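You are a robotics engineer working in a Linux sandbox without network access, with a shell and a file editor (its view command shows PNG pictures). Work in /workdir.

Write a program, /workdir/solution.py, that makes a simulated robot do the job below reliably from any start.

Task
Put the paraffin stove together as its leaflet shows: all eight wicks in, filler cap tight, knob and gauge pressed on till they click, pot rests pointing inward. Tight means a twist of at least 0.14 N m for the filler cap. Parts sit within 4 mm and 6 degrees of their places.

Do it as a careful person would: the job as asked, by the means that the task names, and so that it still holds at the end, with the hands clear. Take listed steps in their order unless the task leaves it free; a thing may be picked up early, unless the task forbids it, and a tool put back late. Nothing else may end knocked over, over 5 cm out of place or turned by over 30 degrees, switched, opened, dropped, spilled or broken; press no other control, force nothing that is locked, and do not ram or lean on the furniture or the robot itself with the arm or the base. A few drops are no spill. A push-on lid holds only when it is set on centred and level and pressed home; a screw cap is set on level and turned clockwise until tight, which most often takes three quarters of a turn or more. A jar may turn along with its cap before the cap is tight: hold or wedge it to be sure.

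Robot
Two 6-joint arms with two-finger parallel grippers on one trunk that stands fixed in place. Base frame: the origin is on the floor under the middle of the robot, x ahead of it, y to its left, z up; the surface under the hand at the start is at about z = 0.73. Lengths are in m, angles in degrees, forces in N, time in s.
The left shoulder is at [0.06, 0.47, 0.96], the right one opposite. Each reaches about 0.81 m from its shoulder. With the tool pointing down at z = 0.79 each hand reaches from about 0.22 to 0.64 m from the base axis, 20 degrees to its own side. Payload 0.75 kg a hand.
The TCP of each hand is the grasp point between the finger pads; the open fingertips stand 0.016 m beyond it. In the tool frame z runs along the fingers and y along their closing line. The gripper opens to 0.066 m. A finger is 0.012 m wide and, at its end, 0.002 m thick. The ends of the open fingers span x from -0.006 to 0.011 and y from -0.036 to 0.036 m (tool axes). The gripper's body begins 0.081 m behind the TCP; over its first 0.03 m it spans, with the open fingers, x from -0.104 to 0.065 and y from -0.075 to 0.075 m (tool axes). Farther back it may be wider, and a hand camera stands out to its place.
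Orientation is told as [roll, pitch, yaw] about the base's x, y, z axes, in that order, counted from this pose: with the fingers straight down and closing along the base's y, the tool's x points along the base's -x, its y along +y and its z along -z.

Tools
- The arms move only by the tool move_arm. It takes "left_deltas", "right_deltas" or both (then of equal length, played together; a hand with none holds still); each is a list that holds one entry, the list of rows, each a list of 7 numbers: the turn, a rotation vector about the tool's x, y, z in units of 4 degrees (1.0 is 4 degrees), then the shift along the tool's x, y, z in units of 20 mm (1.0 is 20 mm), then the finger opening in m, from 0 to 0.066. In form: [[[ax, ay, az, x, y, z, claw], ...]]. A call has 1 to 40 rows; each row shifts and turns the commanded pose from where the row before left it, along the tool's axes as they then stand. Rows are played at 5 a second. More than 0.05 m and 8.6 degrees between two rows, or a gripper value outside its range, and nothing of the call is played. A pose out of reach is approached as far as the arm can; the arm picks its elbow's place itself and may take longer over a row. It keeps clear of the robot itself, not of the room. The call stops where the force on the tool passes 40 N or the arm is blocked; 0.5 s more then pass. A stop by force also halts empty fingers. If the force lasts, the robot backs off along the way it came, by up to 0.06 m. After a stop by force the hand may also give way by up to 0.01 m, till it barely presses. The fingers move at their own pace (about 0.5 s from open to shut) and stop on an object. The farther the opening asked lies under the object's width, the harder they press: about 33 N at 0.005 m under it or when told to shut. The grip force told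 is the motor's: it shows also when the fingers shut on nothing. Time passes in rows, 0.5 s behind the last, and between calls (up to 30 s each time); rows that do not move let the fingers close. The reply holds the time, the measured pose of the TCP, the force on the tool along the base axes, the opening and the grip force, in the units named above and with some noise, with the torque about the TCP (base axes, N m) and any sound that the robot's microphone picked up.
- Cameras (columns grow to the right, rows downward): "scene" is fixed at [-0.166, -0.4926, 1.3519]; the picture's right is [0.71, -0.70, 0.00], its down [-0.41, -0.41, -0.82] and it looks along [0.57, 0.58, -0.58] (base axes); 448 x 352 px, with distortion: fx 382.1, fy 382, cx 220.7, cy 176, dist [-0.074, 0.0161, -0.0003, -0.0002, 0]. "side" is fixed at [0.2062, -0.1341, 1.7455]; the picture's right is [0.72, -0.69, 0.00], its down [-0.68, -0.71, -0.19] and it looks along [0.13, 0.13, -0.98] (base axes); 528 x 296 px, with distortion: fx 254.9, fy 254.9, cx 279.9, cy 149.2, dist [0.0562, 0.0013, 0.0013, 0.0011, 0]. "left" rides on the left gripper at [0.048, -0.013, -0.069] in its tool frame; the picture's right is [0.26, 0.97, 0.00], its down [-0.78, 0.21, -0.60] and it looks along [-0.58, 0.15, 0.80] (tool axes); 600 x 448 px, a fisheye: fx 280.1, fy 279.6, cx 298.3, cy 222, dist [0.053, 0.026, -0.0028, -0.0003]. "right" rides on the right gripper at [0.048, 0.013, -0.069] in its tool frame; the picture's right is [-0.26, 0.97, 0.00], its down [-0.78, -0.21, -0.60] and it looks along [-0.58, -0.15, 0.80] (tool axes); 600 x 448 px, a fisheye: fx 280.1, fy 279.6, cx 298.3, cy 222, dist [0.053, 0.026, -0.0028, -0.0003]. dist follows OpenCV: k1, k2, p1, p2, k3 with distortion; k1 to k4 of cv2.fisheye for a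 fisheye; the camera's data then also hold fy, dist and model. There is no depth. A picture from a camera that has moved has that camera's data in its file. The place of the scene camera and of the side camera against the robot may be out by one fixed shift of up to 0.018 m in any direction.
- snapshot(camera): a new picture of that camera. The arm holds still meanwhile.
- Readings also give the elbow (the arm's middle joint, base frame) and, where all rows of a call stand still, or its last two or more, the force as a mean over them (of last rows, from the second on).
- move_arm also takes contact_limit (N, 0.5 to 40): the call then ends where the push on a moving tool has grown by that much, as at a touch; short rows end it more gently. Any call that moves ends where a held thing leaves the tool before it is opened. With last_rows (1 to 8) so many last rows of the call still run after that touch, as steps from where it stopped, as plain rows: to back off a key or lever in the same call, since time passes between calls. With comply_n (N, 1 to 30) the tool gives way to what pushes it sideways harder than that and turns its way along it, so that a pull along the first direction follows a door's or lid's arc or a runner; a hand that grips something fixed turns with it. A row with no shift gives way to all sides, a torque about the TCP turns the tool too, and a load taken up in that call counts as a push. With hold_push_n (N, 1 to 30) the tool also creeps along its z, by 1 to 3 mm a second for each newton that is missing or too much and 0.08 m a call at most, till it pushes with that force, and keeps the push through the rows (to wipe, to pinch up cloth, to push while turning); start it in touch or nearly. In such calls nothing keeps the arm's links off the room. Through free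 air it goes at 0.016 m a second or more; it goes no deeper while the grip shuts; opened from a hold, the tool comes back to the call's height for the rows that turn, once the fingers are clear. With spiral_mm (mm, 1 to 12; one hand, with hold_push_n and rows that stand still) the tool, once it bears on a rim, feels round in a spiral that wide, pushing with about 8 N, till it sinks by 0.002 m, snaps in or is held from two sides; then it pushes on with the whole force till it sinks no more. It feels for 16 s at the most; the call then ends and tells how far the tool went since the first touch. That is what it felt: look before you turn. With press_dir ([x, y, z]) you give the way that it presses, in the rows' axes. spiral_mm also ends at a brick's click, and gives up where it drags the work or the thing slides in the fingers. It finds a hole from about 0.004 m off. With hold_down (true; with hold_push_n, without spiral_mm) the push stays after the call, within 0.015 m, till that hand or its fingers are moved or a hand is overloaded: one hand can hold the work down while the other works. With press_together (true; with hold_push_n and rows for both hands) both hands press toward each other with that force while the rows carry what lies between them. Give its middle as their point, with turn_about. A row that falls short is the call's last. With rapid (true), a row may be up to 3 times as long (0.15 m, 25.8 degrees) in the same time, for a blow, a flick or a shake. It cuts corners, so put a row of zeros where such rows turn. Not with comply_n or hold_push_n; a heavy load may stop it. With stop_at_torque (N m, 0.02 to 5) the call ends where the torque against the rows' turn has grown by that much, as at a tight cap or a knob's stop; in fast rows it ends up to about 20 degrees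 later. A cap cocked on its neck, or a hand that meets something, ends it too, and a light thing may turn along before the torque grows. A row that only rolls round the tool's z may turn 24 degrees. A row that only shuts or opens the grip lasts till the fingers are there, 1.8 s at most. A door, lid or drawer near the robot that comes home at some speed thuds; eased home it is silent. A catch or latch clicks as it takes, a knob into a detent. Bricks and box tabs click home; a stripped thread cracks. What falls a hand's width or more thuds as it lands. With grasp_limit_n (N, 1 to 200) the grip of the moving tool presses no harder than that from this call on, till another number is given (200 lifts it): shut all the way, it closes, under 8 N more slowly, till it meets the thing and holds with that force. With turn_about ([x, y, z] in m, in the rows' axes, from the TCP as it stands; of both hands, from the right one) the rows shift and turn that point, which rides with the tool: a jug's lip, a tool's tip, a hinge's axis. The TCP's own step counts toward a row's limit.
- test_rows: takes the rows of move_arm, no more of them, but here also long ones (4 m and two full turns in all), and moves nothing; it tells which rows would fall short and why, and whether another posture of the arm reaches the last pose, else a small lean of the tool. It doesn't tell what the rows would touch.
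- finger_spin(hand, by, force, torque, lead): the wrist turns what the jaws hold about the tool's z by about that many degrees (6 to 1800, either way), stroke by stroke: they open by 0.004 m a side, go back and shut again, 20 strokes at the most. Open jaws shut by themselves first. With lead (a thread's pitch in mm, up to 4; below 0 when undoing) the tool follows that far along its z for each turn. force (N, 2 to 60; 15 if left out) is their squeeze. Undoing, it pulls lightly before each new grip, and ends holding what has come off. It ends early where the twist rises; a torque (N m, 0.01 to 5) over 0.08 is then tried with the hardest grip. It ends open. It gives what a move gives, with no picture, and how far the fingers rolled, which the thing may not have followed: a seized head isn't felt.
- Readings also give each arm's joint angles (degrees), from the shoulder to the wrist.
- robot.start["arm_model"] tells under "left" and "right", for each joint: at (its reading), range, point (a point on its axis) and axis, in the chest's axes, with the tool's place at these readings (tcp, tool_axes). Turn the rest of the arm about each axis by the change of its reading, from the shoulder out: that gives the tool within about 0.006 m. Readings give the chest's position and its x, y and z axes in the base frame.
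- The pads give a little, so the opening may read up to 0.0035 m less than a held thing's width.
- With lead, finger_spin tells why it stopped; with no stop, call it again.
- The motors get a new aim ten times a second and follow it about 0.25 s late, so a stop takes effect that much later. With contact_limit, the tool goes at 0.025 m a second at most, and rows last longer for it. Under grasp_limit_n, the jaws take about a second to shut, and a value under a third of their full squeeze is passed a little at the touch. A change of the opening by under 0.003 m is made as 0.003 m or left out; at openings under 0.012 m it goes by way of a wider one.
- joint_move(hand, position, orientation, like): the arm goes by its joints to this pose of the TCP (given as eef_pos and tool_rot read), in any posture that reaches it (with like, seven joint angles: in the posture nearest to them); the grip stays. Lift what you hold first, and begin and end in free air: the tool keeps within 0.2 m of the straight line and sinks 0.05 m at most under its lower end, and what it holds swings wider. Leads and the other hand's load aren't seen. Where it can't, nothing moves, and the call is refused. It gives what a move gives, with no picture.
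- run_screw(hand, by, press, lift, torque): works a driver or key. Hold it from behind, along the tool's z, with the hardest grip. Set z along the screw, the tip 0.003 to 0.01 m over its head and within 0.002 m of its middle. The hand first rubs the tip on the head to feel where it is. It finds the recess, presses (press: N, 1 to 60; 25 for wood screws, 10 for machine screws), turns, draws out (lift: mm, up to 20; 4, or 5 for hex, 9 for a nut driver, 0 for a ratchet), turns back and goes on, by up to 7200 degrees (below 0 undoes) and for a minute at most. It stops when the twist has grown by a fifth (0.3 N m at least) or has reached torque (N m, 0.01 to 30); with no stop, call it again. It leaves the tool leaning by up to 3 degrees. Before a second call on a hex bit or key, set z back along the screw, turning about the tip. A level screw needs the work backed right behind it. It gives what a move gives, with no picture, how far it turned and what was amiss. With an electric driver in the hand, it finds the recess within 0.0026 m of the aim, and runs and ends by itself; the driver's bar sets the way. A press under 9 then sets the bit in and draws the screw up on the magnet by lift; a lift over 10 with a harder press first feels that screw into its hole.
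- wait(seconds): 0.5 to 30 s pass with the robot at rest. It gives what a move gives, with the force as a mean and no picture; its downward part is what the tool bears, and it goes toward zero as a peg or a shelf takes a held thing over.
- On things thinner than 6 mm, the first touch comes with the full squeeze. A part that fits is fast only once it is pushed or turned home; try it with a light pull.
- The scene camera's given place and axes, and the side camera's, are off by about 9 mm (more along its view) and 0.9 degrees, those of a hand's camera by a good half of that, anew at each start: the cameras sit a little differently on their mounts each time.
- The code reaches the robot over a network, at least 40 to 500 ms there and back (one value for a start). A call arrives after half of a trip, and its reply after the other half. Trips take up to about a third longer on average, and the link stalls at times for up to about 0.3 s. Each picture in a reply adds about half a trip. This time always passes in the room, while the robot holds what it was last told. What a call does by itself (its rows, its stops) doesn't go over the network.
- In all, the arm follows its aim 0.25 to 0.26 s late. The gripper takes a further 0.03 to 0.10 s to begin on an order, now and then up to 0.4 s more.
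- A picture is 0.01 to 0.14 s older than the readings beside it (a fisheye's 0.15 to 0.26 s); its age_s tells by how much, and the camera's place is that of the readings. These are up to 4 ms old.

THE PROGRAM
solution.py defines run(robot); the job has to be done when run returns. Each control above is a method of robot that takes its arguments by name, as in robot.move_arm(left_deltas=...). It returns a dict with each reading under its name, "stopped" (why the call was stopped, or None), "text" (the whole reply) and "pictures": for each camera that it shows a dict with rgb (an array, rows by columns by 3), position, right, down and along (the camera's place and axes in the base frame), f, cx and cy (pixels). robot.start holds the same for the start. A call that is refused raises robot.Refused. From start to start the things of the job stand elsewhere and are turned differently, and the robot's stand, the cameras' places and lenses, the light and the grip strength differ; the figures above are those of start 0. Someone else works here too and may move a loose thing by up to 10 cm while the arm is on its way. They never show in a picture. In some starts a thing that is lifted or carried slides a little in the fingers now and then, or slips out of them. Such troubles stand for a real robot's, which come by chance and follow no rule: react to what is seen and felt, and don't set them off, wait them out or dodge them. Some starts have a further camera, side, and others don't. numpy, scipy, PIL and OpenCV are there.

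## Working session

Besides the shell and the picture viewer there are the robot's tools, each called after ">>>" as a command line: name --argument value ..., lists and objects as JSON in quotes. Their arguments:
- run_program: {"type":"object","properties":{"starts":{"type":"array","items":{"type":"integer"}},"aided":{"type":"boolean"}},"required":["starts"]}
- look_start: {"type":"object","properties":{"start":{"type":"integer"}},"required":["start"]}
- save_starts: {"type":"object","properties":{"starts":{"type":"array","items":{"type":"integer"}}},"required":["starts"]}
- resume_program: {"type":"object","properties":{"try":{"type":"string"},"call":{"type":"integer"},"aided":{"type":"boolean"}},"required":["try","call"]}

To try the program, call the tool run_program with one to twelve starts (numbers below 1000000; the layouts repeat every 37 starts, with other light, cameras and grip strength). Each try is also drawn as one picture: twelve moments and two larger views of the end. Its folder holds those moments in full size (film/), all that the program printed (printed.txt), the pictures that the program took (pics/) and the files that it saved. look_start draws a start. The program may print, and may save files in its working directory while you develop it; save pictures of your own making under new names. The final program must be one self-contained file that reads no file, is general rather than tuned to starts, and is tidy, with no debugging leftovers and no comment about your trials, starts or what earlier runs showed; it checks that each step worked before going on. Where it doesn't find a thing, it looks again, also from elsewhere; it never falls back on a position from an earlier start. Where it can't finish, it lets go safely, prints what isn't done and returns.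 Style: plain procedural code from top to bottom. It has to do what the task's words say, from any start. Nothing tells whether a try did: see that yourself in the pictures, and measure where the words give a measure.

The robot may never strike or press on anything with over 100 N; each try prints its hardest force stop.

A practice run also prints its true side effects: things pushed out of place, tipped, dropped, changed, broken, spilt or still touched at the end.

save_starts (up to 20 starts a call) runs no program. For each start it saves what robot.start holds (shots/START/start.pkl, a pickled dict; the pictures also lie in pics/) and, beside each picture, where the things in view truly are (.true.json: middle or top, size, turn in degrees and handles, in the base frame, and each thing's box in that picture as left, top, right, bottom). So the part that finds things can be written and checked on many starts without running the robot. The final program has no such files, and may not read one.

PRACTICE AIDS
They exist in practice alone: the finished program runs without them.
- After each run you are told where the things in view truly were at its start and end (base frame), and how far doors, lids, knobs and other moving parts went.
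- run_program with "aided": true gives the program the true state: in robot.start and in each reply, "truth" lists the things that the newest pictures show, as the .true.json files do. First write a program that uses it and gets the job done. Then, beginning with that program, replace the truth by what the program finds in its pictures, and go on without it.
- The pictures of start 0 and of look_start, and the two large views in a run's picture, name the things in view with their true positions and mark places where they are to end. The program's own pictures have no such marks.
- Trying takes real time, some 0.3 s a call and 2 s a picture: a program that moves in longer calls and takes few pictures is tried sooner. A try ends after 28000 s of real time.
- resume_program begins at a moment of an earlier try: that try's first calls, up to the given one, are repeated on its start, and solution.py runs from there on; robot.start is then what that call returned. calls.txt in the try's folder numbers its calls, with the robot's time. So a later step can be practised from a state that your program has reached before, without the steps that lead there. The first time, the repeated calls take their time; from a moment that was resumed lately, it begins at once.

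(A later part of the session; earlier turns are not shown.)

```bash
cd /workdir && cat src/70_carry.py
```

```text
# ---------------------------------------------------------------- measuring parts and the tank

def hides(part, view, points):
    """Which points a part hides from a view, with a little to spare."""
    back = inverse(view.tool @ arms[view.hand].held if part.held else part.pose)
    points, eye = apply(back, points), apply(back, view.camera[:3, 3])
    if part.kind == "pot rest":
        return through_box(points, eye, *POST + [[-0.002], [0.002]]) | through_box(points, eye, *BAR + [[-0.002], [0.002]])
    shape = SHAPES[part.kind]
    return behind(points, eye, shape.radius + 0.001, -0.002, shape.height + 0.001, (shape.radius - 0.004) * shape.hollow)


def in_sight(outline_from, frame, *own):
    """The outline of a thing at about this pose without what other parts and the burner hide."""
    def visible_from(eye, view):
        outline = outline_from(eye, view)
        points = apply(frame, outline[:, :3])
        hidden = behind(apply(inverse(world.tank), points), apply(inverse(world.tank), view.camera[:3, 3]), 0.063, 0.085, 0.09)
        for part in world.parts:
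            if not any(part is other for other in own) and (not part.held or arms[view.hand].load is part):
                hidden |= hides(part, view, points)
        return outline[~hidden]

    return visible_from


def outline_for(part, frame, sunk=0.0):
    def outline_from(eye, view):
        outline = (rest_outline(sunk) if part.kind == "pot rest" else round_outline(part.kind, lying(frame)))(eye, view)
        return outline[outline[:, 2] >= sunk - 1e-6]

    return in_sight(outline_from, frame, part)


def stove_outline(eye, view):
    """The edges of the tank and of the larger parts that are on it, in the tank's frame."""
    edges = [in_sight(tank_outline, world.tank)(eye, view)]
    for part in world.parts:
        if part.fitted and part.kind not in RACKS:
            place = apply(inverse(world.tank), part.pose[:3, 3])
            outline = outline_for(part, world.tank @ pose(place=place), 0.01 * SHAPES[part.kind].hollow)(eye - place, view)
            edges.append(outline + np.pad(place, (0, 9)))
    return np.concatenate(edges)


def upright(frame):
    return pose(turn("z", heading(frame[:, 0])), at_height(frame[:, 3], TABLE))


def occupants(hole):
    """The parts that stand in a hole or were just lifted out of it, whichever way they face."""
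    return [part for part in world.parts if part.hole and part.kind == hole.kind and length((part.hole.pose - hole.pose)[:3, 3]) < 0.01]


def move_along(holes, change):
    """Notes that these holes have moved, with what stands in them."""
    for hole in holes:
        hole.pose = change @ hole.pose
        for part in world.parts:
            if part.hole is hole and not part.held:
                part.pose = change @ part.pose


def move_tank(frame):
    move_along(world.seats, frame @ inverse(world.tank))
    world.tank = frame


def move_rack(kind, frame):
    move_along([hole for hole in world.holes if hole.kind == kind], frame @ inverse(world.racks[kind]))
    world.racks[kind] = frame


def check_tank(views, pivot=(0, 0, 0)):
    """Refines the tank's pose from views; tells whether it was seen about where it should be, or turned about a pivot."""
    spread = [0.01, 0.01, 1.5, 0.003, 0.003, 0.0003]
    fit = fit_outline(views, stove_outline, world.tank, spread)
    if fit.share < 0.65:
        steps = np.arange(-0.012, 0.0121, 0.002)
        start = best_of(views, stove_outline, [shifted(pivoted(world.tank, turn("z", yaw), pivot), x, y)
                                               for yaw, x, y in grid(np.arange(-12, 13, 2), steps, steps)])
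        other = fit_outline(views, stove_outline, start, spread)
        fit = other if other.count > 1.15 * fit.count + 5 else fit
    LOG("   tank %.2f/%d" % (fit.share, fit.count), to_vector(inverse(world.tank) @ fit.pose)[2:] * [1, 1e3, 1e3, 1e3])  #dev
    SHOW(views[-1], fit.pose, stove_outline, "tank")  #dev
    if fit.share < 0.5 or fit.count < (12 if fit.share > 0.75 else 25):
        return False
    move_tank(upright(fit.pose))
    return True


def fit_part(part, hole, views, guess, spread, pivot, starts):
    """The best fit of a part's outline, in a hole or in none, from several first poses; None where it is not seen."""
    outline_from = outline_for(part, guess, hole.depth + 0.002 if hole and height_of(part.kind) > 0.03 else 0.0)
    tag = "load" if part.held else "seat" if hole and hole.on_tank else "part"  #dev
    firsts = [(best_of(views, outline_from, starts), (4, 3, 2, 2)), (guess, (6, 4, 3, 2, 2)), (guess, (14, 10, 8, 6, 4, 3, 2, 2))]
    fit = max((fit_outline(views, outline_from, guess, spread, reaches, start, pivot, True) for start, reaches in firsts),
              key=lambda fit: fit.count * fit.share - 200 * length(apply(fit.pose - guess, pivot)))
    LOG("   %s %s %.2f/%d" % (tag, part.kind, fit.share, fit.count), to_vector(inverse(guess) @ fit.pose) * [1, 1, 1, 1e3, 1e3, 1e3], TRUTH(part.kind, fit.pose))  #dev
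    SHOW(views[-1], fit.pose, outline_from, tag)  #dev
    least_share, least_count = (0.42, 50) if part.kind == "pot rest" else (0.5, 8)
    return fit if fit.share > least_share and fit.count > least_count else None


def fit_standing(part, hole, views, guess):
    """The fit of a part that stands or lies at about this pose; None where it is not seen."""
    tilt = 1.5 if hole else 0.01
    spread = [tilt, tilt, 4 if part.kind == "pot rest" else 0.01, 0.003, 0.003, 0.0002 if hole else 0.0004]
    steps = np.arange(-0.012, 0.0121, 0.001)
    starts = [shifted(guess, x, y) for x, y in grid(steps, steps)]
    if part.fallen and not hole and len(views) > 2:
        spread = [5, 5, 5 if part.kind == "pot rest" else 0.01, 0.005, 0.005, 0.005]
        starts += [shifted(pivoted(guess, turn("x", a) @ turn("y", b), (0, 0, height_of(part.kind))), x, y, 0.001 * np.hypot(a, b))
                   for a, b, x, y in grid(*[range(-12, 13, 4)] * 2, *[steps[::3]] * 2)]
    return fit_part(part, hole, views, guess, spread, (0, 0, hole.depth if hole else 0), starts) if views else None


def check_part(part, views):
    """Refines a standing part's pose from views; tells whether it was seen about where it should be."""
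    hole = part.hole
    if views and hole and hole.on_tank:
        check_tank(views)
        return check_seat(part, views) is not None
    fit = fit_standing(part, hole, views, part.pose)
    if fit and hole:
        taken = [other for other in world.holes if other.kind == part.kind and occupants(other)]
        move_along(taken, shifted(np.eye(4), *apply(fit.pose - part.pose, [0, 0, hole.depth])[:2]))
    if fit:
        part.pose = fit.pose
    return fit is not None


def check_seat(part, views):
    """Measures a part that is in a seat; tells whether it sits right, and None where it is not seen."""
    seat = part.hole
    guess = at_rest(seat, seat.pose if part.kind == "pot rest" else spun_like(part.kind, seat.pose, part.pose))
    spread = [2, 2, 4 if part.kind == "pot rest" else 0.01, seat.play, seat.play, 0.004]
    starts = [shifted(guess, z=high) for high in np.arange(0, seat.depth + 0.003, 0.001)]
    fit = fit_part(part, seat, views, guess, spread, (0, 0, seat.depth), starts)
    miss = fit and to_vector(inverse(guess) @ fit.pose)
    if not fit or miss[5] < -0.004 or (part.kind == "pot rest" and length(miss[3:5]) > 0.006):
        return None
    part.pose = fit.pose
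    return length(miss[:2]) < 4 and abs(miss[2]) < 5 and length(miss[3:5]) < 0.0035 and miss[5] < 0.003


def top_of(kind, frame):
    return apply(frame, [0, 0, height_of(kind) - 0.01])


def views_round(hand, part):
    """Pictures of a part from several sides."""
    views = []
    for way in ((-60, 70, 15), (0, 0, 0), (60, -70, 15)):
        tool = viewing_pose(hand, top_of(part.kind, part.pose), 0.19, *way)
        if tool is not None and clearance(hand, joints_for(hand, tool), OPEN, solids()) > 0.01:
            travel(hand, tool, OPEN)
            views.append(snap(hand))
    return views


def inspect(hand, part):
    """Looks at a part in its seat from several sides; tells whether it sits right, and None where it is not seen."""
    views = views_round(hand, part)
    return check_seat(part, views) if views and check_tank(views) else None


def watching_pose(hand):
    """The pose from which a hand's camera tells best where the foot of the other hand's pot rest is."""
    holder, heights = OTHER[hand], np.linspace(0, BAR[1, 2], 16)
    post = apply(tool_now(holder) @ arms[holder].held, grid([0], [0], heights))
    screens, obstacles = (np.concatenate([solids(), arm_solids(holder, spare)]) for spare in (0, 0.035))
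    options = []
    for way in grid([0.18, 0.24, 0.31, 0.4], [0], range(-60, 61, 20), [15, 30, 45]):
        tool = viewing_pose(hand, post[8], *way)
        if tool is not None and clearance(hand, joints_for(hand, tool), OPEN, obstacles) > 0.015:
            rays = (tool @ arms[hand].mount)[:3, 3] - post
            samples = post[:, None] + np.arange(0.025, 0.18, 0.006)[:, None] * unit(rays)[:, None]
            seen = heights[gaps(np.pad(samples, [(0, 0), (0, 0), (0, 1)]), screens).min(axis=(1, 2)) > 0.003]
            terms = np.c_[np.ones(len(seen)), seen]
            doubt = np.sqrt(np.linalg.inv(terms.T @ terms + np.diag([1e-3, 1e-5]))[0, 0]) * length(rays[8])
            options.append((doubt / abs(unit(rays[8]) @ tool_now(holder)[:3, 1]), tool))
    if not options:
        raise Trouble("the %s hand gets no view of the pot rest" % hand)
    LOG("   watch", len(options), "%.2f" % min(o[0] for o in options))  #dev
    return min(options, key=lambda each: each[0])[1]


def watch(hand):
    """A picture of the other hand's load, with that hand blotted out."""
    view, holder = snap(hand), arms[OTHER[hand]]
    spheres = arm_spheres(OTHER[hand], holder.joints, holder.width, False)
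    return blotted(view, under_fingers(view, tool_now(OTHER[hand]), holder.width) | under_spheres(view, spheres[spheres[:, 3] > 0]))


def check_load(hand, views, watched):
    """Refines how the load sits in the fingers; tells whether it was seen.

    It goes by what stays the same in the hand's own views, and by those of the other hand.
    """
    arm = arms[hand]
    view = Record(**{**vars(views[-1]), "shades": [view.shades[0] for view in views]})
    pinch, guess = apply(inverse(arm.held), PINCH), view.tool @ arm.held
    drops, spread = np.arange(-0.003, 0.0121, 0.001), [3, 3, 2, 0.0005, 0.0005, 0.0015]
    if arm.load.kind == "wick":
        drops, spread[5] = [0], 0.0002
    if arm.load.kind == "pot rest":
        closing = np.abs(arm.held[1, :3]) > 0.7
        drops, spread = np.arange(-0.004, 0.021, 0.001), np.r_[np.where(closing, 3, 0.03), np.where(closing, 0.00005, 0.0015)]
    starts = [shifted(pivoted(view.tool, turn("y", angle), PINCH) @ arm.held, z=-drop) for angle, drop in grid(np.arange(-24, 25, 0.5), drops)]
    fit = fit_part(arm.load, None, [view] + watched, guess, spread, pinch, starts)
    if fit:
        arm.held = inverse(view.tool) @ fit.pose
    return fit is not None


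# ---------------------------------------------------------------- picking up and setting down

# Where to try for a hole, in steps of a lattice; a load is less sure across the fingers' closing line than along it.
PECKS = np.array(sorted(((x + y / 2, 0.87 * y) for x, y in grid(range(-6, 7), range(-3, 4))), key=lambda spot: np.hypot(0.6 * spot[0], spot[1])))


def on_table(frame):
    return Record(pose=frame, depth=0.0, rise=0.01, tilt=0, play=0.005, on_tank=False, misses=0)


def station_of(part):
    station = Record(**{**vars(part.hole), "pose": part.pose}) if part.hole else on_table(part.pose)
    station.rise += 0.035 * (lying(part.pose) or (part.kind == "pot rest" and not part.hole))
    return station


def spun_like(kind, frame, other):
    """A part's pose turned about its own axis to face like another pose; a pot rest turns by quarters."""
    angle = heading((inverse(frame) @ other)[:, 0])
    return frame @ pose(turn("z", angle - wrap(angle, 90) * (kind == "pot rest")))


def close_in(hand, tool, last):
    """Brings the open fingers to a pose; they are lined up before the last stretch."""
    slide(hand, backed(tool, last + 0.015), backed(tool, last), step=0.008)
    settle(hand, backed(tool, last), [PINCH], 0.002)
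    slide(hand, tool, step=0.008, free=False)


def gripping(hand):
    """Whether the fingers stand as far apart as the hold on their load asks."""
    arm = arms[hand]
    return max(arm.hold.width - 0.005, 0.0006) < arm.width < arm.hold.width + 0.003


def as_held(hand):
    return Record(tool=inverse(arms[hand].held), opening=arms[hand].hold.opening)


def stance_at(hand, kind, hold, station, rows):
    """How to turn a part at a station for a hold, with room to spare if that can be had."""
    for margin in (True, False):
        stance = best_stance(hand, kind, hold, station, rows, margin)[1]
        if stance is not None:
            return stance
    raise Trouble("the %s hand does not get at the %s's place" % (hand, kind))


def pick(part, hand, hold):
    arm = arms[hand]
    views = views_round(hand, part) if part.kind == "pot rest" or part.fallen else []
    if views and not check_part(part, views):
        raise Trouble("the %s is not where it was" % part.kind)
    stance = stance_at(hand, part.kind, hold, station_of(part), solids(part))
    travel(hand, backed(stance @ hold.tool, 0.045), hold.opening)
    if not check_part(part, views + [snap(hand)]):
        raise Trouble("the %s is not where it was" % part.kind)
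    part.pose = spun_like(part.kind, part.pose, stance)
    tool = part.pose @ hold.tool
    close_in(hand, tool, 0.02)
    miss = to_vector(inverse(tool_now(hand)) @ tool)
    LOG("   at grasp", miss * [1, 1, 1, 1e3, 1e3, 1e3])  #dev
    if length(miss[3:]) > 0.008:
        raise Trouble("the fingers did not get to the %s" % part.kind)
    arm.hold, arm.held = hold, from_vector(miss * [0, 1, 0, 1, 0, 1]) @ inverse(hold.tool)
    set_grip(hand, 0)
    LOG("   width %.4f" % arm.width)  #dev
    if not gripping(hand):
        raise Trouble("the fingers missed the %s" % part.kind)
    part.held, part.fitted, arm.load = True, False, part
    slide(hand, shifted(tool_now(hand), z=station_of(part).rise + 0.015), step=0.01)
    LOG("   lifted, width %.4f" % arm.width)  #dev


def line_up(hand, station, stance):
    """Looks at the load over a station, a slender one against several backgrounds; returns the tool's pose at the seat."""
    arm = arms[hand]
    above, views = shifted(stance @ inverse(arm.held), z=station.rise + 0.01), []
    asides = [shifted(above, *0.015 * turn("z", bearing)[:2, 0], 0.008) for bearing in (0, 180, 90, 270, 45, 225, 135, 315)]
    asides = [tool for tool in asides if arm.load.kind in RACKS and joints_for(hand, tool) is not None
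              and clearance(hand, joints_for(hand, tool), arm.width, solids(), True) > 0.005]
    for tool in asides[:2] + [above]:
        slide(hand, tool)
        views.append(snap(hand))
    watched = [watch(OTHER[hand])] if arm.load.kind == "pot rest" and station.depth else []
    if not (check_load(hand, views if len(views) > 2 else views[-1:], watched) or gripping(hand)):
        raise Trouble("the %s is not in the hand" % arm.load.kind)
    seen = not station.on_tank or check_tank(views + watched) or (watched and check_tank(watched))
    if not seen and arm.load.kind not in ("outer sleeve", "heat shield"):
        travel(hand, backed(above, 0.07))
        if not check_tank([snap(hand)]):
            raise Trouble("the tank is not where it was")
        travel(hand, above, last=0.015)
    return spun_like(arm.load.kind, station.pose, stance) @ inverse(arm.held)


def lower(hand, tool, station):
    """Lowers the load in small steps along the upright through a pose till it is there or bears on something.

    No joint turns back meanwhile, so that their friction stays the same. Returns how high the load stays.
    """
    arm = arms[hand]
    foot, mouth = arm.held[:3, 3], station.depth
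    slide(hand, shifted(tool, z=mouth + 0.012), shifted(tool, z=mouth + 0.006), step=0.005, free=False)
    miss, forces, firm = apply(tool_now(hand) - tool, foot), [arm.force[2]], 7 if arm.load.kind == "pot rest" else 4.5
    for step in range(50):
        high, deep = miss[2], miss[2] < mouth - 0.008 or not mouth
        askew = step < 10 and high > mouth + 0.001 and length(miss[:2]) > 0.5 * station.play
        drop = min(0.004, high) if deep else 0.0005 if askew else 0.0015
        weights = 1 / np.array([0.001 if deep else 0.0003] * 2 + [0.001, 0.6, 0.6, 2])
        moves = joint_moves(hand, foot)
        way = np.sign(np.linalg.solve(moves, [0, 0, -1, 0, 0, 0]))
        wanted = np.r_[-miss[:2], -drop, to_vector(tool @ inverse(tool_now(hand)))[:3]]
        creep(hand, way * nnls(weights[:, None] * moves * way, weights * wanted)[0])
        miss = apply(tool_now(hand) - tool, foot)
        LOG("      step", miss * 1000, arm.force)  #dev
        if miss[2] < 0.001 or (high - miss[2] < drop / 2 and arm.force[2] > np.median(forces[:6]) + firm):
            break
        forces.append(arm.force[2])
    LOG("   lowered in %d" % step, miss * 1000, "mouth %.1f" % (mouth * 1000), arm.force)  #dev
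    return miss[2]


def find_way_in(hand, station, stance):
    """Tries for the hole where it is seen and then round about; tells whether the load went in."""
    arm = arms[hand]
    enough = min(station.depth / 2, 0.012) + 0.008 * (arm.load.kind == "pot rest")
    for tries in (3, 11, 23):
        tool, touches = line_up(hand, station, stance), []
        for peck in PECKS[:tries] @ turn("z", heading(tool[:, 1]) - 90)[:2, :2].T:
            touches.append(lower(hand, shifted(tool, *1.6 * station.play * peck), station) - station.depth)
            if not station.depth or touches[-1] < -enough:
                return True
            slide(hand, shifted(tool_now(hand), z=0.005 - min(touches[-1], 0)), free=False)
            if touches[-1] < -0.008:
                break
        arm.held = arm.held @ pose(place=(0, 0, -np.clip(np.median(touches), -0.003, 0.008)))
        slide(hand, shifted(tool_now(hand), z=station.rise - station.depth + 0.01))
    return False


def press_on(hand, clicks):
    """Presses the load ever harder until one more click is heard."""
    for force in (8, 14, 20, 25, 30, 34, 37, 37):
        if world.clicks > clicks or press(hand, force)["stopped"]:
            break
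        LOG("   press", force, arms[hand].force, in_tank(hand))  #dev
    for force in (5, 0):
        press(hand, force)


def let_go(hand, station):
    arm = arms[hand]
    part = arm.load
    set_grip(hand, arm.hold.opening)
    part.pose = at_rest(station, spun_like(part.kind, station.pose, tool_now(hand) @ arm.held))
    part.hole, part.held, part.fallen, arm.load = station if station.depth else None, False, lying(part.pose), None
    slide(hand, backed(tool_now(hand), 0.045), step=0.01)


def put(hand, station):
    """Sets the load into a station; tells whether it is seen, or heard, to sit right there."""
    arm = arms[hand]
    part, clicks = arm.load, world.clicks
    snaps = station.on_tank and part.kind in ("gauge", "knob")
    stance = stance_at(hand, part.kind, as_held(hand), station, solids())
    travel(hand, shifted(stance @ inverse(arm.held), z=station.rise + 0.015), last=0.015)
    if part.kind == "pot rest" and station.depth:
        travel(OTHER[hand], watching_pose(OTHER[hand]), OPEN)
    if not find_way_in(hand, station, stance):
        station.misses += 1
        raise Trouble("the %s does not go in" % part.kind)
    if snaps:
        press_on(hand, clicks)
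    let_go(hand, station)
    views = views_round(hand, part) if part.kind == "pot rest" else [snap(hand)]
    if not station.on_tank:
        return check_part(part, views)
    check_tank(views)
    seated = check_seat(part, views)
    if snaps:
        return world.clicks > clicks
    if not seated:
        seated = inspect(hand, part)
    if seated is None:
        raise Trouble("the %s is not seen in its seat" % part.kind)
    return seated


def hop(part, way):
    """Takes a part over the first stretch of its way; tells whether it sits right there."""
    LOG("hop", part.kind, way.hand, "cost %.1f" % way.cost, apply(way.hold.tool, PINCH), "lean %.0f" % np.degrees(np.arccos(-way.hold.tool[2, 2])), "from", part.pose[:2, 3], "to", way.station.pose[:2, 3], "goal", way.goal.pose[:2, 3])  #dev
    part.mishaps.append((way.hand, way.number, station_of(part).on_tank))
    world.wanted = part
    pick(part, way.hand, way.hold)
    part.mishaps[-1] = way.hand, way.number, way.station.on_tank
    right = put(way.hand, way.station)
    if right:
        part.mishaps.pop()
    return right
```

```bash
cd /workdir && cat src/50_motion.py src/80_tank.py
```

```text
# ---------------------------------------------------------------- keeping clear
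# A solid is an upright block with rounded corners, or a ring; a hand and its load are sets of spheres.

FINGER_SECTIONS = np.array([[-81, -26, 26, 8, 30], [-48, -24, 28, 6, 26], [-25, -16, 17, 4, 20], [0, -7, 11.7, 1.5, 9],
                            [15.8, -1.6, 8.9, 0, 2.7]])
FINGER_POINTS = np.array([[x, out, z] for z in (15.8, 12, 8, 4, 0, -5, -10, -15, -20, -26, -33, -40, -48, -57, -66)
                          for section in [[np.interp(z, FINGER_SECTIONS[:, 0], column) for column in FINGER_SECTIONS.T[1:]]]
                          for x in np.linspace(*section[:2], 4) for out in section[2:]])
BODY = np.array(grid([-17, 17], np.linspace(-68, 68, 9), [-88, -104], [9]).tolist() + [[0, y, -96, 16] for y in range(-60, 61, 24)]
                + [[-45, 0, -112, 32], [-76, -8, -112, 30], [-76, 8, -112, 30], [44, 0, -100, 22]]
                + [[0, 0, z, 42] for z in (-140, -170, -200)]) / 1000


def solid(frame, low, high, radius=0.0, half=(0, 0), middle=(0, 0, 0), wall=1.0):
    x, y, z = apply(frame, middle)
    return [x, y, np.radians(heading(frame[:, 0])), *half, radius, wall, z + low, z + high]


def tank_solids(tank):
    return ([solid(tank, 0, DECK, 0.045, (0.057, 0.057)), solid(tank, 0, PLATE, 0.0646),
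             solid(tank, 0, RIM, 0.0646, wall=0.004), solid(tank, 0, 0.1, 0.0405), solid(tank, -0.02, 0, 0.0115, middle=NECK)]
            + [solid(tank, -0.04, 0, 0, (0.0085, 0.0085), socket) for socket in SOCKETS]
            + [solid(tank, -0.02, 0, 0.004, middle=spindle) for spindle in (KNOB_SPINDLE, GAUGE_SPINDLE)])


def rack_solids():
    """The bases of the two racks, and the pot rests' sleeves on theirs."""
    if not world.racks:
        return []
    wicks, rests = world.racks["wick"], world.racks["pot rest"]
    return [solid(wicks, 0, 0.026, 0, (0.036, 0.072)), solid(rests, 0, 0.016, 0, (0.05, 0.082), (0.027, 0, 0)),
            solid(rests, 0, 0.044, 0, (0.009, 0.072))]


def part_solids(kind, frame):
    if kind == "pot rest" and lying(frame):
        return [solid(frame, -0.005, 0.005, 0.005, middle=point) for point in SPINE]
    if kind == "pot rest":
        return ([solid(frame, -0.023, 0.023, 0, (0.0055, 0.0045), (0, 0, z)) for z in (0.023, 0.069, 0.115)]
                + [solid(frame, -0.006, 0.006, 0, (0.0275, 0.005), (0.0225, 0, 0.143))])
    shape = SHAPES[kind]
    if lying(frame):
        level = pose(turn("z", heading(frame[:, 2])), apply(frame, [0, 0, shape.height / 2]))
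        half = apply(inverse(level) @ frame, corners_of(kind)).max(axis=0)
        return [solid(level, -half[2], half[2], 0, half[:2])]
    if kind == "flame spreader":
        return [solid(frame, 0, shape.height, shape.radius), solid(frame, 0, 0.026, 0.0065)]
    return [solid(frame, 0, shape.height, shape.radius, wall=0.0025 if shape.hollow else 1.0)]


def solids(*left_out, tank=None):
    """The robot's own slab and all that stands on the table, but for these parts and a side fence that they have strayed to."""
    feet = np.array([[*part.pose[:3, 3], 0.03] for part in left_out]).reshape(-1, 4)
    rows = [fence for k, fence in enumerate(world.fences) if k == 0 or gaps(feet, [fence]).min(initial=1) > 0]
    rows += [solid(pose(), 0, 0.84, 0, (0.18, 0.65))] + rack_solids() + tank_solids(world.tank if tank is None else tank)
    for part in world.parts:
        if not part.held and not any(part is other for other in left_out):
            rows += part_solids(part.kind, part.pose)
    return np.array(rows)


def gaps(spheres, rows):
    """How far each sphere is from each solid."""
    x, y, yaw, half_x, half_y, radius, wall, low, high = np.asarray(rows).T
    local = (spheres[..., :1] - x + 1j * (spheres[..., 1:2] - y)) * np.exp(-1j * yaw)
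    across, along = np.abs(local.real) - half_x, np.abs(local.imag) - half_y
    flat = np.hypot(np.maximum(across, 0), np.maximum(along, 0)) + np.minimum(np.maximum(across, along), 0) - radius
    flat, up = np.maximum(flat, -flat - wall), np.maximum(low - spheres[..., 2:3], spheres[..., 2:3] - high)
    return np.hypot(np.maximum(flat, 0), np.maximum(up, 0)) + np.minimum(np.maximum(flat, up), 0) - spheres[..., 3:]


def with_radius(points, radius=0.0):
    return np.c_[points, np.full(len(points), radius)]


def corners_of(kind):
    """Points on a part's skin, in its own frame."""
    if kind == "pot rest":
        return np.concatenate([grid([-0.005, 0.005], [-0.005, 0.005], np.linspace(0, 0.148, 12)),
                               grid(np.linspace(0.01, 0.05, 4), [-0.005, 0.005], [0.138, 0.148])])
    shape = SHAPES[kind]
    return np.concatenate([arc([0, 0, z], shape.radius, "any", int(6 + 400 * shape.radius))[:, :3]
                           for z in np.linspace(0, shape.height, 2 + int(shape.height / 0.025))])


def arm_spheres(hand, joints, opening, loaded):
    arm = arms[hand]
    tool, points, _ = linkage(hand, joints + arm.offset)
    tool = shifted(tool, *arm.shift)
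    fingers = np.concatenate([on_finger(FINGER_POINTS, opening, side) for side in (-1, 1)])
    spheres = np.concatenate([with_radius(fingers), BODY, [[0.05, 0.013 * SIDE[hand], -0.078, 0.024]]])
    spheres[:, :3] = apply(tool, spheres[:, :3])
    load = apply(tool @ arm.held, corners_of(arm.load.kind)) if loaded and arm.load else np.zeros((0, 3))
    return np.concatenate([spheres, with_radius(np.linspace(spheres[-2, :3], points[2], 7), 0.042), with_radius(load)])


def arm_solids(hand, spare):
    """An arm and its load as they stand, with some room to spare."""
    arm, tool = arms[hand], tool_now(hand)
    spheres = np.concatenate([arm_spheres(hand, arm.joints, arm.width, False), with_radius([backed(tool, 0.04)[:3, 3]], 0.03)])
    rows = [solid(pose(place=place), -radius, radius, radius) for *place, radius in spheres if radius > 0.015]
    rows += part_solids(arm.load.kind, tool @ arm.held) if arm.load else []
    return np.array(rows) + np.multiply([0, 0, 0, 0, 0, 1, 0, -1, 1], spare)


def clearance(hand, joints, opening, rows, loaded=False):
    """The least gap between an arm, with or without its load, and the solids or the table; the bulky parts need more."""
    spheres = arm_spheres(hand, joints, opening, loaded)
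    lowest = spheres[:, 2] - spheres[:, 3]
    gap = np.minimum(gaps(spheres, rows[rows[:, 8] > lowest.min() - 0.04]).min(axis=1, initial=0.04), lowest - TABLE)
    return (gap - (spheres[:, 3] > 0) * np.clip(gap * 2 / 3, 0, 0.008)).min()


# ---------------------------------------------------------------- moving

def between(start, end, share):
    change = Rotation.from_matrix(start[:3, :3].T @ end[:3, :3]).as_rotvec()
    return pose(start[:3, :3] @ Rotation.from_rotvec(change * share).as_matrix(), start[:3, 3] + share * (end[:3, 3] - start[:3, 3]))


def backed(tool, distance):
    return tool @ pose(place=(0, 0, -distance))


def straight_path(hand, corners):
    """Joint angles along straight lines from where the tool is through these poses."""
    path, start = [], tool_now(hand)
    for end in corners:
        count = 1 + int(length(end[:3, 3] - start[:3, 3]) / 0.02)
        path += [joints_for(hand, between(start, end, k / count)) for k in range(1, count + 1)]
        start = end
    if any(joints is None for joints in path):
        raise Trouble("the %s arm does not reach along its way" % hand)
    return path


def slide(hand, *corners, step=0.012, **options):
    return follow(hand, straight_path(hand, corners), step, **options)


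def waypoints(hand, joints):
    """Joint angles with the tool turned as it is at these, but higher or to the side."""
    tool = true_tool(hand, joints)
    asides = [[0, 0]] + [distance * turn("z", bearing)[:2, 0] for distance in (0.05, 0.12, 0.2) for bearing in range(0, 360, 45)]
    tools = [shifted(tool, *aside, rise) for aside in asides for rise in (0, 0.04, 0.09, 0.15, 0.22)][1:]
    widest = max(abs(tool[1, 3]) + 0.01, 0.5)
    found = [joints_for(hand, tool) for tool in tools if tool[2, 3] < 1.16 and 0.19 < tool[0, 3] and abs(tool[1, 3]) < widest]
    return [other for other in found if other is not None and other[2] > min(joints[2], 30) - 2 and abs(other[5] - joints[5]) < 90]


def route(hand, goal, opening):
    """The shortest way to these joint angles, by way of others, that keeps clear of everything."""
    nodes = [arms[hand].joints, goal]
    rows = np.concatenate([solids(), arm_solids(OTHER[hand], 0.025)])
    at_ends = np.minimum([clearance(hand, joints, opening, rows, True) for joints in nodes], 0.01) - 0.002
    ends = np.array([true_tool(hand, joints)[:3, 3] for joints in nodes])

    def lack_at(joints):
        wanted = min(0.025, *(at_ends + 0.2 * length(true_tool(hand, joints)[:3, 3] - ends)))
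        return max(wanted - clearance(hand, joints, opening, rows, True), 0)

    def toll(start, end):
        lack = 0
        for joints in in_rows(hand, start, [end], 0.015):
            lack = max(lack, lack_at(joints))
            if lack > 0.012:
                return np.inf
        return 40 * lack

    if toll(*nodes) == 0:
        return [goal]
    nodes = np.array(nodes + [joints for end in nodes for joints in waypoints(hand, end) if lack_at(joints) == 0])
    places = np.array([np.r_[true_tool(hand, joints)[:3, 3] * [1, 1, 0.6], joints / 1000] for joints in nodes])
    costs, tried = length(places[:, None] - places) + 0.03, set()
    for _ in range(2000):
        totals, onward = dijkstra(costs, indices=1, return_predecessors=True)
        if totals[0] == np.inf:
            break
        path = [0]
        while path[-1] != 1:
            path.append(onward[path[-1]])
        untried = [(a, b) for a, b in zip(path, path[1:]) if (a, b) not in tried]
        if not untried:
            LOG("   route", len(path) - 1, "legs", len(tried), "tried", "cost %.2f" % totals[0])  #dev
            return list(np.repeat(nodes[path[1:]], 2, axis=0))[:-1]
        for a, b in untried:
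            tried.add((a, b))
            costs[a, b] = costs[b, a] = costs[a, b] + toll(nodes[a], nodes[b])
    raise Trouble("there is no clear way for the %s arm" % hand)


def home(hand):
    return pose(DOWN, [0.24, -SIDE[hand] * 0.40, 1.08])


def go_home(hand):
    if length(tool_now(hand)[:3, 3] - home(hand)[:3, 3]) > 0.05:
        follow(hand, route(hand, joints_for(hand, home(hand)), arms[hand].width))


def travel(hand, tool, grip=None, last=0.0):
    """Takes the other arm, if it is empty, out of the way and moves the tool to a pose; the last stretch is straight down."""
    if not arms[OTHER[hand]].load:
        go_home(OTHER[hand])
    goal, above = joints_for(hand, tool), joints_for(hand, shifted(tool, z=last))
    if goal is None:
        raise Trouble("the %s arm does not reach its goal" % hand)
    opening = max(arms[hand].width, grip or 0)
    follow(hand, route(hand, goal if above is None else above, opening) + [goal], 0.02 if arms[hand].load else 0.035, grip)


def settle(hand, tool, points, tolerance, tries=6):
    """Moves straight to a pose until these points of the tool's frame are right, seen from above."""
    for attempt in range(tries):
        misses = apply(tool_now(hand), points) - apply(tool, points)
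        LOG("   settle", attempt, misses[0] * 1000)  #dev
        if length(misses * [1, 1, 0.5]).max() < tolerance * (1 + 0.15 * attempt):
            return
        slide(hand, tool, step=0.008)


def joint_moves(hand, point):
    """How far a point of the tool shifts and how the tool turns, in a column for one degree of each joint."""
    tool, points, axes = linkage(hand, arms[hand].joints + arms[hand].offset)
    return np.c_[np.radians(np.cross(axes, apply(tool, point) - points)), axes].T


def press(hand, force):
    """Leans on what the fingers touch, straight down with about this force."""
    arm = arms[hand]
    torques = np.degrees((arm.force - [0, 0, force]) @ joint_moves(hand, PINCH)[:3])
    return send(hand, in_rows(hand, arm.aim, [arm.aim + torques / STIFFNESS] * 4, 0.005))


# ---------------------------------------------------------------- bringing the tank within reach of both hands

def tank_gaps(centres, spheres):
    """How far these spheres would be from the tank's side with its middle at each of these places."""
    body = [solid(pose(world.tank[:3, :3]), -1, 2, 0.045, (0.057, 0.057))]
    return gaps(spheres - np.pad(centres[..., None, :], [(0, 0)] * centres.ndim + [(0, 2)]), body)[..., 0]


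def awkwardness(centres):
    """What it costs in reach to work with the tank's middle at these places."""
    left, right = (length(centres - SHOULDER[hand][:2]) for hand in HANDS)
    neck = np.minimum(*(length(centres + world.tank[:2, :3] @ NECK - SHOULDER[hand][:2]) for hand in HANDS))
    beyond = np.maximum([left - 0.54, right - 0.58], 0)
    return (0.3 * beyond + np.array([[16], [8]]) * beyond ** 2).sum(axis=0) + 10 * np.maximum(neck - 0.565, 0)


def along(corners):
    """Places along paths that are given by their corners."""
    shares = np.linspace(0, 1, 9)[1:, None]
    return np.concatenate([corners[:, k, None] + shares * (corners[:, k + 1, None] - corners[:, k, None]) for k in (0, 1)], axis=1)


def loose_parts():
    return [part for part in world.parts if part.hole is None]


def in_the_way(places):
    """Which of the loose parts the tank would come too near on a path through these places."""
    feet = np.array([[*part.pose[:3, 3], radius_of(part.kind)] for part in loose_parts()]).reshape(-1, 4)
    return tank_gaps(places, feet).min(axis=-2) < np.minimum(tank_gaps(world.tank[:2, 3], feet) - 0.001, 0.018)


def fouling(corners):
    """Which of these paths take the tank too near a rack, or out of the room that the parts stood in."""
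    start, places = world.tank[:2, 3], along(corners)
    border = np.concatenate([np.linspace(a, b, 9) for a, b in (([-1, -1], [-1, 1]), ([-1, 1], [1, 1]), ([1, 1], [1, -1]), ([1, -1], [-1, -1]))])
    fixed = with_radius(np.concatenate([apply(pose(turn("z", np.degrees(rack[2])), [*rack[:2], TABLE]), with_radius(border * rack[3:5]))
                                        for rack in rack_solids()[:2]]))
    low, high = np.minimum(world.low + 0.09, start), np.maximum([world.back - 0.15, world.high[1] - 0.1], start)
    return ((tank_gaps(places, fixed) < np.minimum(tank_gaps(start, fixed) - 0.003, 0.014)).any(axis=(1, 2))
            | ((places < low) | (places > high)).any(axis=(1, 2)))


def plan_haul():
    """The corners of the best way for the tank: perhaps a leg to the side, then one toward the robot."""
    start, yaw = world.tank[:2, 3], heading(world.tank[:, 0])
    side, near = (np.array([turn("z", bearing + wrap(yaw - bearing, 90) + off)[:2, 0] for off in offs])
                  for bearing, offs in ((90, (-20, 0, 20)), (180, range(-24, 25, 4))))
    side = [way for way in np.concatenate([side, -side]) if plan_pull(0.04 * way, *loose_parts()).cost < np.inf]
    firsts = [[0, 0]] + [way * distance for way in side for distance in (0.04, 0.07, 0.1, 0.13)]
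    seconds = np.concatenate([[[0, 0]]] + [near * distance for distance in np.arange(0.03, 0.26, 0.01)])
    legs = np.array([[[0, 0], first, second] for first in firsts for second in seconds])
    corners = start + np.cumsum(legs, axis=1)
    costs = awkwardness(corners[:, 2]) + (0.05 * length(legs) + [0, 0.05, 0.01] * (length(legs) > 0)).sum(axis=1)
    best = (costs[0], corners[0])
    for batch in np.array_split(np.argsort(costs), 40):
        if costs[batch[0]] < best[0]:
            total = costs[batch] + 0.015 * in_the_way(along(corners[batch])).sum(axis=1)
            total[fouling(corners[batch])] = np.inf
            best = min(best, (total.min(), corners[batch[total.argmin()]]), key=lambda each: each[0])
    return best[1]


def free_spots(part, tank_places):
    """Places on the table for a part, clear of all else, with how much room each has."""
    radius = radius_of(part.kind)
    spots = world.spots[(world.spots[:, :2] > world.low + radius).all(axis=1) & (world.spots[:, 0] < world.back - radius - 0.05)]
    spots, rows = with_radius(spots + [0, 0, 0.01], radius), np.concatenate([solids(part), world.fences])
    rows[:, 6:8] = 1.0, TABLE
    room = np.minimum(gaps(spots, rows).min(axis=1), tank_gaps(tank_places, spots).min(axis=0) - 0.01)
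    return spots[room > 0.01, :2], room[room > 0.01]


def cheapest_apart(spots, costs, count):
    """Stations on the table at the cheapest of these spots that lie well apart."""
    chosen = []
    for spot in spots[np.argsort(costs)]:
        if len(chosen) < count and all(length(spot - other) > 0.035 for other in chosen):
            chosen.append(spot)
    return [on_table(pose(place=(*spot, TABLE))) for spot in chosen]


def park(part, tank_places, step_cost=lambda: 0):
    """Sets a part aside, out of the tank's way and where a step can still be done; tells whether there is such a place."""
    start, (spots, room) = part.pose, free_spots(part, tank_places)
    reach = np.minimum(length(spots - SHOULDER["left"][:2]), length(spots - SHOULDER["right"][:2]) + 0.06)
    costs = 2 * np.maximum(reach - 0.5, 0) + 0.2 * length(spots - part.pose[:2, 3]) + 6 * np.maximum(0.05 - room, 0)
    for station in cheapest_apart(spots, costs, 40):
        way, part.pose = plan_ways(part, [station])[0], station.pose
        suits, part.pose = way.cost < np.inf and step_cost() < np.inf, start
        if suits:
            hop(part, way)
            return True
    return False


def plan_pull(shift, *left_out):
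    """The hand and the hold on one of the tank's sockets to slide it by a shift, as if these parts were not there."""
    best = Record(cost=np.inf)
    for socket in SOCKETS:
        ahead = unit(world.tank[:2, :3] @ socket) @ unit(shift)
        for hand, (bearing, lean) in [(hand, way) for hand in HANDS for way in grid([0, 180, 135, -135, 45, -45], range(0, 66, 8))]:
            hold = hold_at(socket - [0, 0, 0.028], heading(socket) + bearing, lean, 0.018, 3.0 * (ahead < 0) + 6.0 * (bearing % 90 > 0))
            cost = hold.cost if abs(ahead) > 0.8 else np.inf
            for share, back in ((0, 0), (0, 0.06), (1, 0), (1, 0.06)):
                if cost < best.cost:
                    tank = shifted(world.tank, *share * shift)
                    joints = joints_for(hand, backed(tank @ hold.tool, back))
                    cost += strain(joints) / 3
                    if cost < best.cost and clearance(hand, joints, hold.opening, solids(*left_out, tank=tank)) < 0.002:
                        cost = np.inf
            if cost < best.cost:
                best = Record(cost=cost, hand=hand, hold=hold)
    return best


def pull_tank(shift):
    """Slides the tank a little way by one of its sockets, taking some of its weight."""
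    plan = plan_pull(shift)
    if plan.cost == np.inf:
        raise Trouble("no hand can get hold of the tank")
    hand, hold = plan.hand, plan.hold
    LOG("pull", hand, world.tank[:2, 3], shift, hold.point, "lean %.0f" % np.degrees(np.arccos(-hold.tool[2, 2])))  #dev
    travel(hand, backed(world.tank @ hold.tool, 0.06), hold.opening)
    if not check_tank([snap(hand)]):
        raise Trouble("the tank is not where it was")
    tool = world.tank @ hold.tool
    close_in(hand, tool, 0.037)
    set_grip(hand, 0)
    held = inverse(tool_now(hand)) @ world.tank
    slide(hand, shifted(tool, *shift + 0.008 * unit(shift), 0.005), step=0.006, free=False)
    LOG("   pulled", (tool_now(hand) - tool)[:3, 3] * 1000, arms[hand].force, arms[hand].width)  #dev
    slide(hand, tool_now(hand), free=False)
    move_tank(upright(tool_now(hand) @ held))
    set_grip(hand, hold.opening + 0.006)
    slide(hand, backed(tool_now(hand), 0.06), step=0.01)
    if not check_tank([snap(hand)], at_height(hold.point, 0)):
        raise Trouble("the tank is not where it was slid to")


def haul(corners):
    """Does the next thing toward having the tank at the end of a path; tells whether it is there."""
    LOG("haul", corners.ravel())  #dev
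    shifts = [shift for shift in np.diff(corners, axis=0) if length(shift) > 0]
    if not shifts:
        return True
    places = along(corners[None])[0]
    hindering = [part for part, hinders in zip(loose_parts(), in_the_way(places)) if hinders]
    if not hindering:
        pull_tank(shifts[0] / np.ceil(length(shifts[0]) / 0.085))
    elif not any(park(part, places) for part in sorted(hindering, key=lambda part: -radius_of(part.kind))):
        raise Trouble("there is no room to clear the tank's way")
    return False


def bring_tank():
    return haul(plan_haul())


def shift_tank(step_cost):
    """Works toward a nearby place for the tank at which a step can be done; tells whether there is one."""
    start, options = world.tank, []
    for bearing, off, distance in grid(range(0, 360, 90), (-20, 0, 20), (0.04, 0.08)):
        shift = distance * turn("z", heading(start[:, 0]) + bearing + off)[:2, 0]
        corners = start[:2, 3] + np.outer([0, 0, 1], shift)
        if not fouling(corners[None])[0] and plan_pull(shift, *loose_parts()).cost < np.inf:
            effort = 4 * in_the_way(along(corners[None])[0]).sum() + abs(off) / 20
            move_tank(shifted(start, *shift))
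            options.append((effort + step_cost(), corners))
            move_tank(start)
    cost, corners = min(options, key=lambda each: each[0], default=(np.inf, None))
    if cost < np.inf:
        haul(corners)
    return cost < np.inf
```

```bash
cd /workdir && cat dev/lg.sh; dev/lg.sh 052_start1017 795 900 | grep -v "step \[" | cut -c1-200 | head -90
```

```text
#!/bin/bash
# lg.sh run from to [extra grep -v patterns]
awk -v a=${2:-58} -v b=${3:-99999} '$1+0>=a && $1+0<=b' /workdir/runs/$1/log.txt | grep -v -e settle -e ' step ' -e route -e 'anchor' -e twist -e 'at grasp' -e lifted ${4:+-e "$4"} | sed 's/truth-est/te/; s/  */ /g; s/; the comman.*//; s/STOP stopped in row//' | cut -c1-150
 801 lowered in 16 [ 0.3 -1.8 26.1] mouth 39.0 [-0.2 -3.2 9.9]
 810 load pot rest 0.80/173 [ 0. -0.2 -0. 0.8 0.2 -2.7] te [-0.7 0.6 1.1] tilt 1
 810 tank 0.56/525 [0.012 0.014 0.234 0.091]
 825 lowered in 13 [ 0.9 -1.4 25.6] mouth 39.0 [ 1.4 -2.9 8.8]
 834 load pot rest 0.76/164 [ -0. 7.5 -0. -18. -0.1 -2.1] te [-1.4 0.4 1.2] tilt 8
 834 tank 0.19/202 [-14.9 13. 7.9 -0.7]
 834 tank 0.16/35 [-0.6 -0.4 -2.2 0. ]
 837 tank 0.26/72 [-4.4 -2.3 4.1 -0.1]
 837 TROUBLE the tank is not where it was
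 840 watch 48 0.14
 848 load pot rest 0.71/153 [ -0. 4.1 0. -10.2 -0.2 1. ] te [-1.8 0.6 0.8] tilt 4
 848 tank 0.18/164 [-3.1 1.1 0.6 0.4]
 848 tank 0.18/27 [-0.3 13.5 7.4 -0.1]
 851 tank 0.25/74 [-1.2 -5.5 2.5 -0.1]
 851 TROUBLE the tank is not where it was
 854 watch 52 0.15
 862 load pot rest 0.75/155 [ 0. 6.3 -0. -15.6 0. 0.1] te [-0.9 0.9 1.3] tilt 7
 862 tank 0.19/175 [-1.1 -0.3 -0.7 0. ]
 862 tank 0.17/27 [ 0. 1.5 -2.2 0.1]
 865 tank 0.24/70 [-12.4 -2.9 9.1 -0.1]
 865 TROUBLE the tank is not where it was
 868 watch 62 0.13
 876 load pot rest 0.74/143 [ -0. 5.7 -0. -13.1 -0. 2.1] te [-1.1 0.7 0.4] tilt 6
 876 tank 0.21/179 [-3. 0.9 0.7 -0.6]
 876 tank 0.15/19 [ 0. -0.4 -2.1 0.1]
 879 tank 0.29/77 [ 1.3 -5.1 -2.5 0.1]
 879 TROUBLE the tank is not where it was
 882 watch 64 0.13
 890 load pot rest 0.68/128 [ 0. 3.5 0. -8.8 0.1 0.2] te [-1.2 1.2 0.5] tilt 4
 890 tank 0.19/162 [-2.4 0.7 0.2 -0.7]
 890 tank 0.19/21 [0. 1.7 1.8 0. ]
 893 tank 0.26/67 [-8.2 -8.7 9. 0.1]
 893 TROUBLE the tank is not where it was
 896 watch 64 0.13
```

```bash
cd /workdir && ls runs/052_start1017/show | tail -40; cat dev/sh.py; cat dev/env.py; cat dev/main.py
```

```text
0734_seat.jpg
0747_part.jpg
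0749_part.jpg
0751_part.jpg
0753_part.jpg
0755_seat.jpg
0759_part.jpg
0768_part.jpg
0770_part.jpg
0783_load.jpg
0783_tank.jpg
0810_load.jpg
0810_tank.jpg
0834_load.jpg
0834_tank.jpg
0837_tank.jpg
0848_load.jpg
0848_tank.jpg
0851_tank.jpg
0862_load.jpg
0862_tank.jpg
0865_tank.jpg
0876_load.jpg
0876_tank.jpg
0879_tank.jpg
0890_load.jpg
0890_tank.jpg
0893_tank.jpg
0904_load.jpg
0904_tank.jpg
0907_tank.jpg
0918_load.jpg
0918_tank.jpg
0921_tank.jpg
0933_load.jpg
0933_tank.jpg
0936_tank.jpg
0948_load.jpg
0948_tank.jpg
0951_tank.jpg
import sys,glob,cv2,numpy as np,os
# usage: sh.py size cols file-globs...
size,cols=int(sys.argv[1]),int(sys.argv[2]); fs=[f for g in sys.argv[3:] for f in sorted(glob.glob('/workdir/runs/'+g))]
ims=[]
for f in fs:
    im=cv2.imread(f); k=size/max(im.shape[:2]); im=cv2.resize(im,None,fx=k,fy=k,interpolation=cv2.INTER_AREA); o=np.zeros((size,size,3),np.uint8); o[:im.shape[0],:im.shape[1]]=im[:size,:size]
    p=f.split('/'); cv2.putText(o,p[3].split('start')[-1]+':'+p[-1][:-4],(2,12),0,0.45,(0,255,255),1); ims.append(o)
while len(ims)%cols: ims.append(ims[0]*0)
cv2.imwrite('/workdir/v/m.jpg',np.vstack([np.hstack(ims[i:i+cols]) for i in range(0,len(ims),cols)]),[1,88]); print(len(fs))
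import glob,pickle,sys,time
sys.path.insert(0,'/workdir/dev')
def LOG(*a): pass
def SHOW(*a,**k): pass
def SOUND(r): return ""
for _f in sorted(glob.glob('/workdir/src/*.py')): exec(compile(open(_f).read(),_f,'exec'))
from mont import mont
np.set_printoptions(precision=2,suppress=True,linewidth=200)
def load(s):
    set_up_arms(Record(start=pickle.load(open(f'/workdir/shots/{s}/start.pkl','rb'))))
    tr,L=pickle.load(open(sorted(glob.glob(f'/workdir/runs/*_start{s}/survey.pkl'))[-1],'rb'))
    return tr,[refresh(v) for v in L]
def draw(view,frame,outline_from,scale=2,crop=None,col=(0,0,255),im=None):
    if im is None: im=cv2.resize(np.ascontiguousarray(view.rgb[...,::-1]),None,fx=scale,fy=scale,interpolation=cv2.INTER_CUBIC)
    U=pixels_of(view,apply(frame,outline_from(apply(inverse(frame),view.camera[:3,3]),view)[:,:3])); F=sample(view.free,U)>0.5
    for u,f in zip(U,F): cv2.circle(im,tuple(((u+0.5)*scale-0.5).round().astype(int).tolist()),1,col if f else (120,120,120),-1)
    if crop:
        c=((U.min(0)+U.max(0))/2*scale).astype(int); x0=np.clip(c[0]-crop//2,0,im.shape[1]-crop); y0=np.clip(c[1]-crop//2,0,im.shape[0]-crop); im=im[y0:y0+crop,x0:x0+crop].copy()
    return im
def state(run,n=None):
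    f=open('/workdir/runs/%s/states.pkl'%run,'rb')
    while True:
        try: k,a,w=pickle.load(f)
        except EOFError: break
        if k==n: break
    arms.update(a); vars(world).update(w); return k
def view_at(run,n):
    v,a,w=pickle.load(open('/workdir/runs/%s/views/%04d.pkl'%(run,n),'rb')); arms.update(a); vars(world).update(w)
    v=Record(**v); v.rgb=cv2.imdecode(v.png,1); return refresh(v)
def TRUTH(*a): return ''
def CHECKPOINT(*a): pass
def survey_views(run):
    """calibrated survey views of a run, and the truth seen in them"""
    if 'survey' in run:
        a,w=pickle.load(open('/tmp/world%s.pkl'%run[6:],'rb')); arms.update(a); world.tank=w['tank']; world.old=w
        return [refresh(v) for v in pickle.load(open('/workdir/runs/012_start%s/survey.pkl'%run[6:],'rb'))[1] if v.tag!='fing']
    fs=sorted(glob.glob('/workdir/runs/%s/views/*.pkl'%run)); V=[]
    for f in fs:
        v,a,w=pickle.load(open(f,'rb'))
        if w['parts']: break
        v=Record(**v); v.rgb=cv2.imdecode(v.png,1)
        if v.tool[2,2]<-0.7 or v.tool[2,3]<1.05: V.append(v)
    n,a,w=pickle.load(open(glob.glob('/workdir/runs/%s/ck/*surveyed*'%run)[0],'rb')); arms.update(a); world.tank=w['tank']; world.old=w
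    return [refresh(v) for v in V]
def refence(gap):
    """map_room with the left fence at this gap from the parts"""
    t=open('/workdir/src/45_survey.py').read(); t=t[t.index('def map_room'):]
    a=t.index('    for low, high in ((-0.15'); b=t.index('    world.spots =')
    t=t[:a]+'    left, right = world.high[1] + views, world.low[1] - 0.05\n'+t[b:]
    g=dict(globals()); exec(t,g); g['map_room'](gap)
def left_gap():
    S=world.spots
    if not np.allclose(S[:,2],TABLE):
        m=(S[:,2]==0)&(S[:,1]>world.high[1]+0.04); return S[m,1].min(initial=world.high[1]+0.198)-world.high[1]
    return min(f[1] for f in world.fences if f[1]>0.5)-1-world.high[1]
def upgrade():
    refence(left_gap())
    for p in world.parts: p.cramped=False
def keep_room():
    """old pickled worlds in mid-run: fences as they were surveyed"""
    left,right=world.high[1]+left_gap(),world.low[1]-0.05
    world.spots=grid(np.arange(world.low[0], world.back - 0.05, 0.01),np.arange(world.low[1],left,0.01),[TABLE])
    world.fences=[solid(pose(place=(x,y,TABLE)),0,h,0,(1,1)) for x,y,h in ((world.back+1,0,0.3),(0,left+1,0.065),(0,right-1,0.08),(0,right-1.12,0.16))]
    for p in world.parts: p.cramped=False
# starts >= 1000: no wicks; a forced shift of the tank; test drops of the spreader and of one pot rest
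if START>=1000:
    def assemble():
        survey(); lay_out_seats(); CHECKPOINT("surveyed"); persist(bring_tank)
        t0=world.tank[:2,3].copy(); want=0.06*turn('z',[0,90,-90][START%3])[:2,0]
        def forced():
            if length(world.tank[:2,3]-t0)>0.02: return True
            ok=shift_tank(lambda: 300*length(world.tank[:2,3]-t0-want)); LOG('FORCED shift',ok,world.tank[:2,3]-t0); return not ok
        for seat in world.seats:
            if seat.kind=='gauge': persist(forced)
            if seat.kind!='wick':
                CHECKPOINT(seat.kind); persist(mount, [part for part in world.parts if part.kind == seat.kind])
    import collections
    _pick=pick; _n=collections.Counter(); _rng=np.random.default_rng(START); _armed=[None]; _send=send
    def pick(part,hand,hold):
        _pick(part,hand,hold); _n[part.kind]+=1
        if (part.kind,_n[part.kind]) in [('flame spreader',1),('pot rest',1+START%4)] and not lying(part.pose): _armed[0]=hand
    def send(hand,aims,grip=None,**o):
        if _armed[0]!=hand or len(aims)<10 or arms[hand].load is None: return _send(hand,aims,grip,**o)
        _armed[0]=None; arm=arms[hand]; k=int(_rng.integers(3,7)); aims=aims[:k+2]; LOG('DROP',arm.load.kind,k)
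        frames=[linkage(hand,j)[0] for j in [arm.aim,*aims]]
        rows=[(to_vector(inverse(a)@b)/[4,4,4,.02,.02,.02]).tolist()+[0.0 if i<k else min(arm.width+0.012,OPEN)] for i,(a,b) in enumerate(zip(frames,frames[1:]))]
        reply=dict(world.robot.move_arm(**{hand+'_deltas':[rows]})); take_readings(reply); anchor(hand); reply['stopped']='dropped'; return reply
def main(robot): _run(robot)
```

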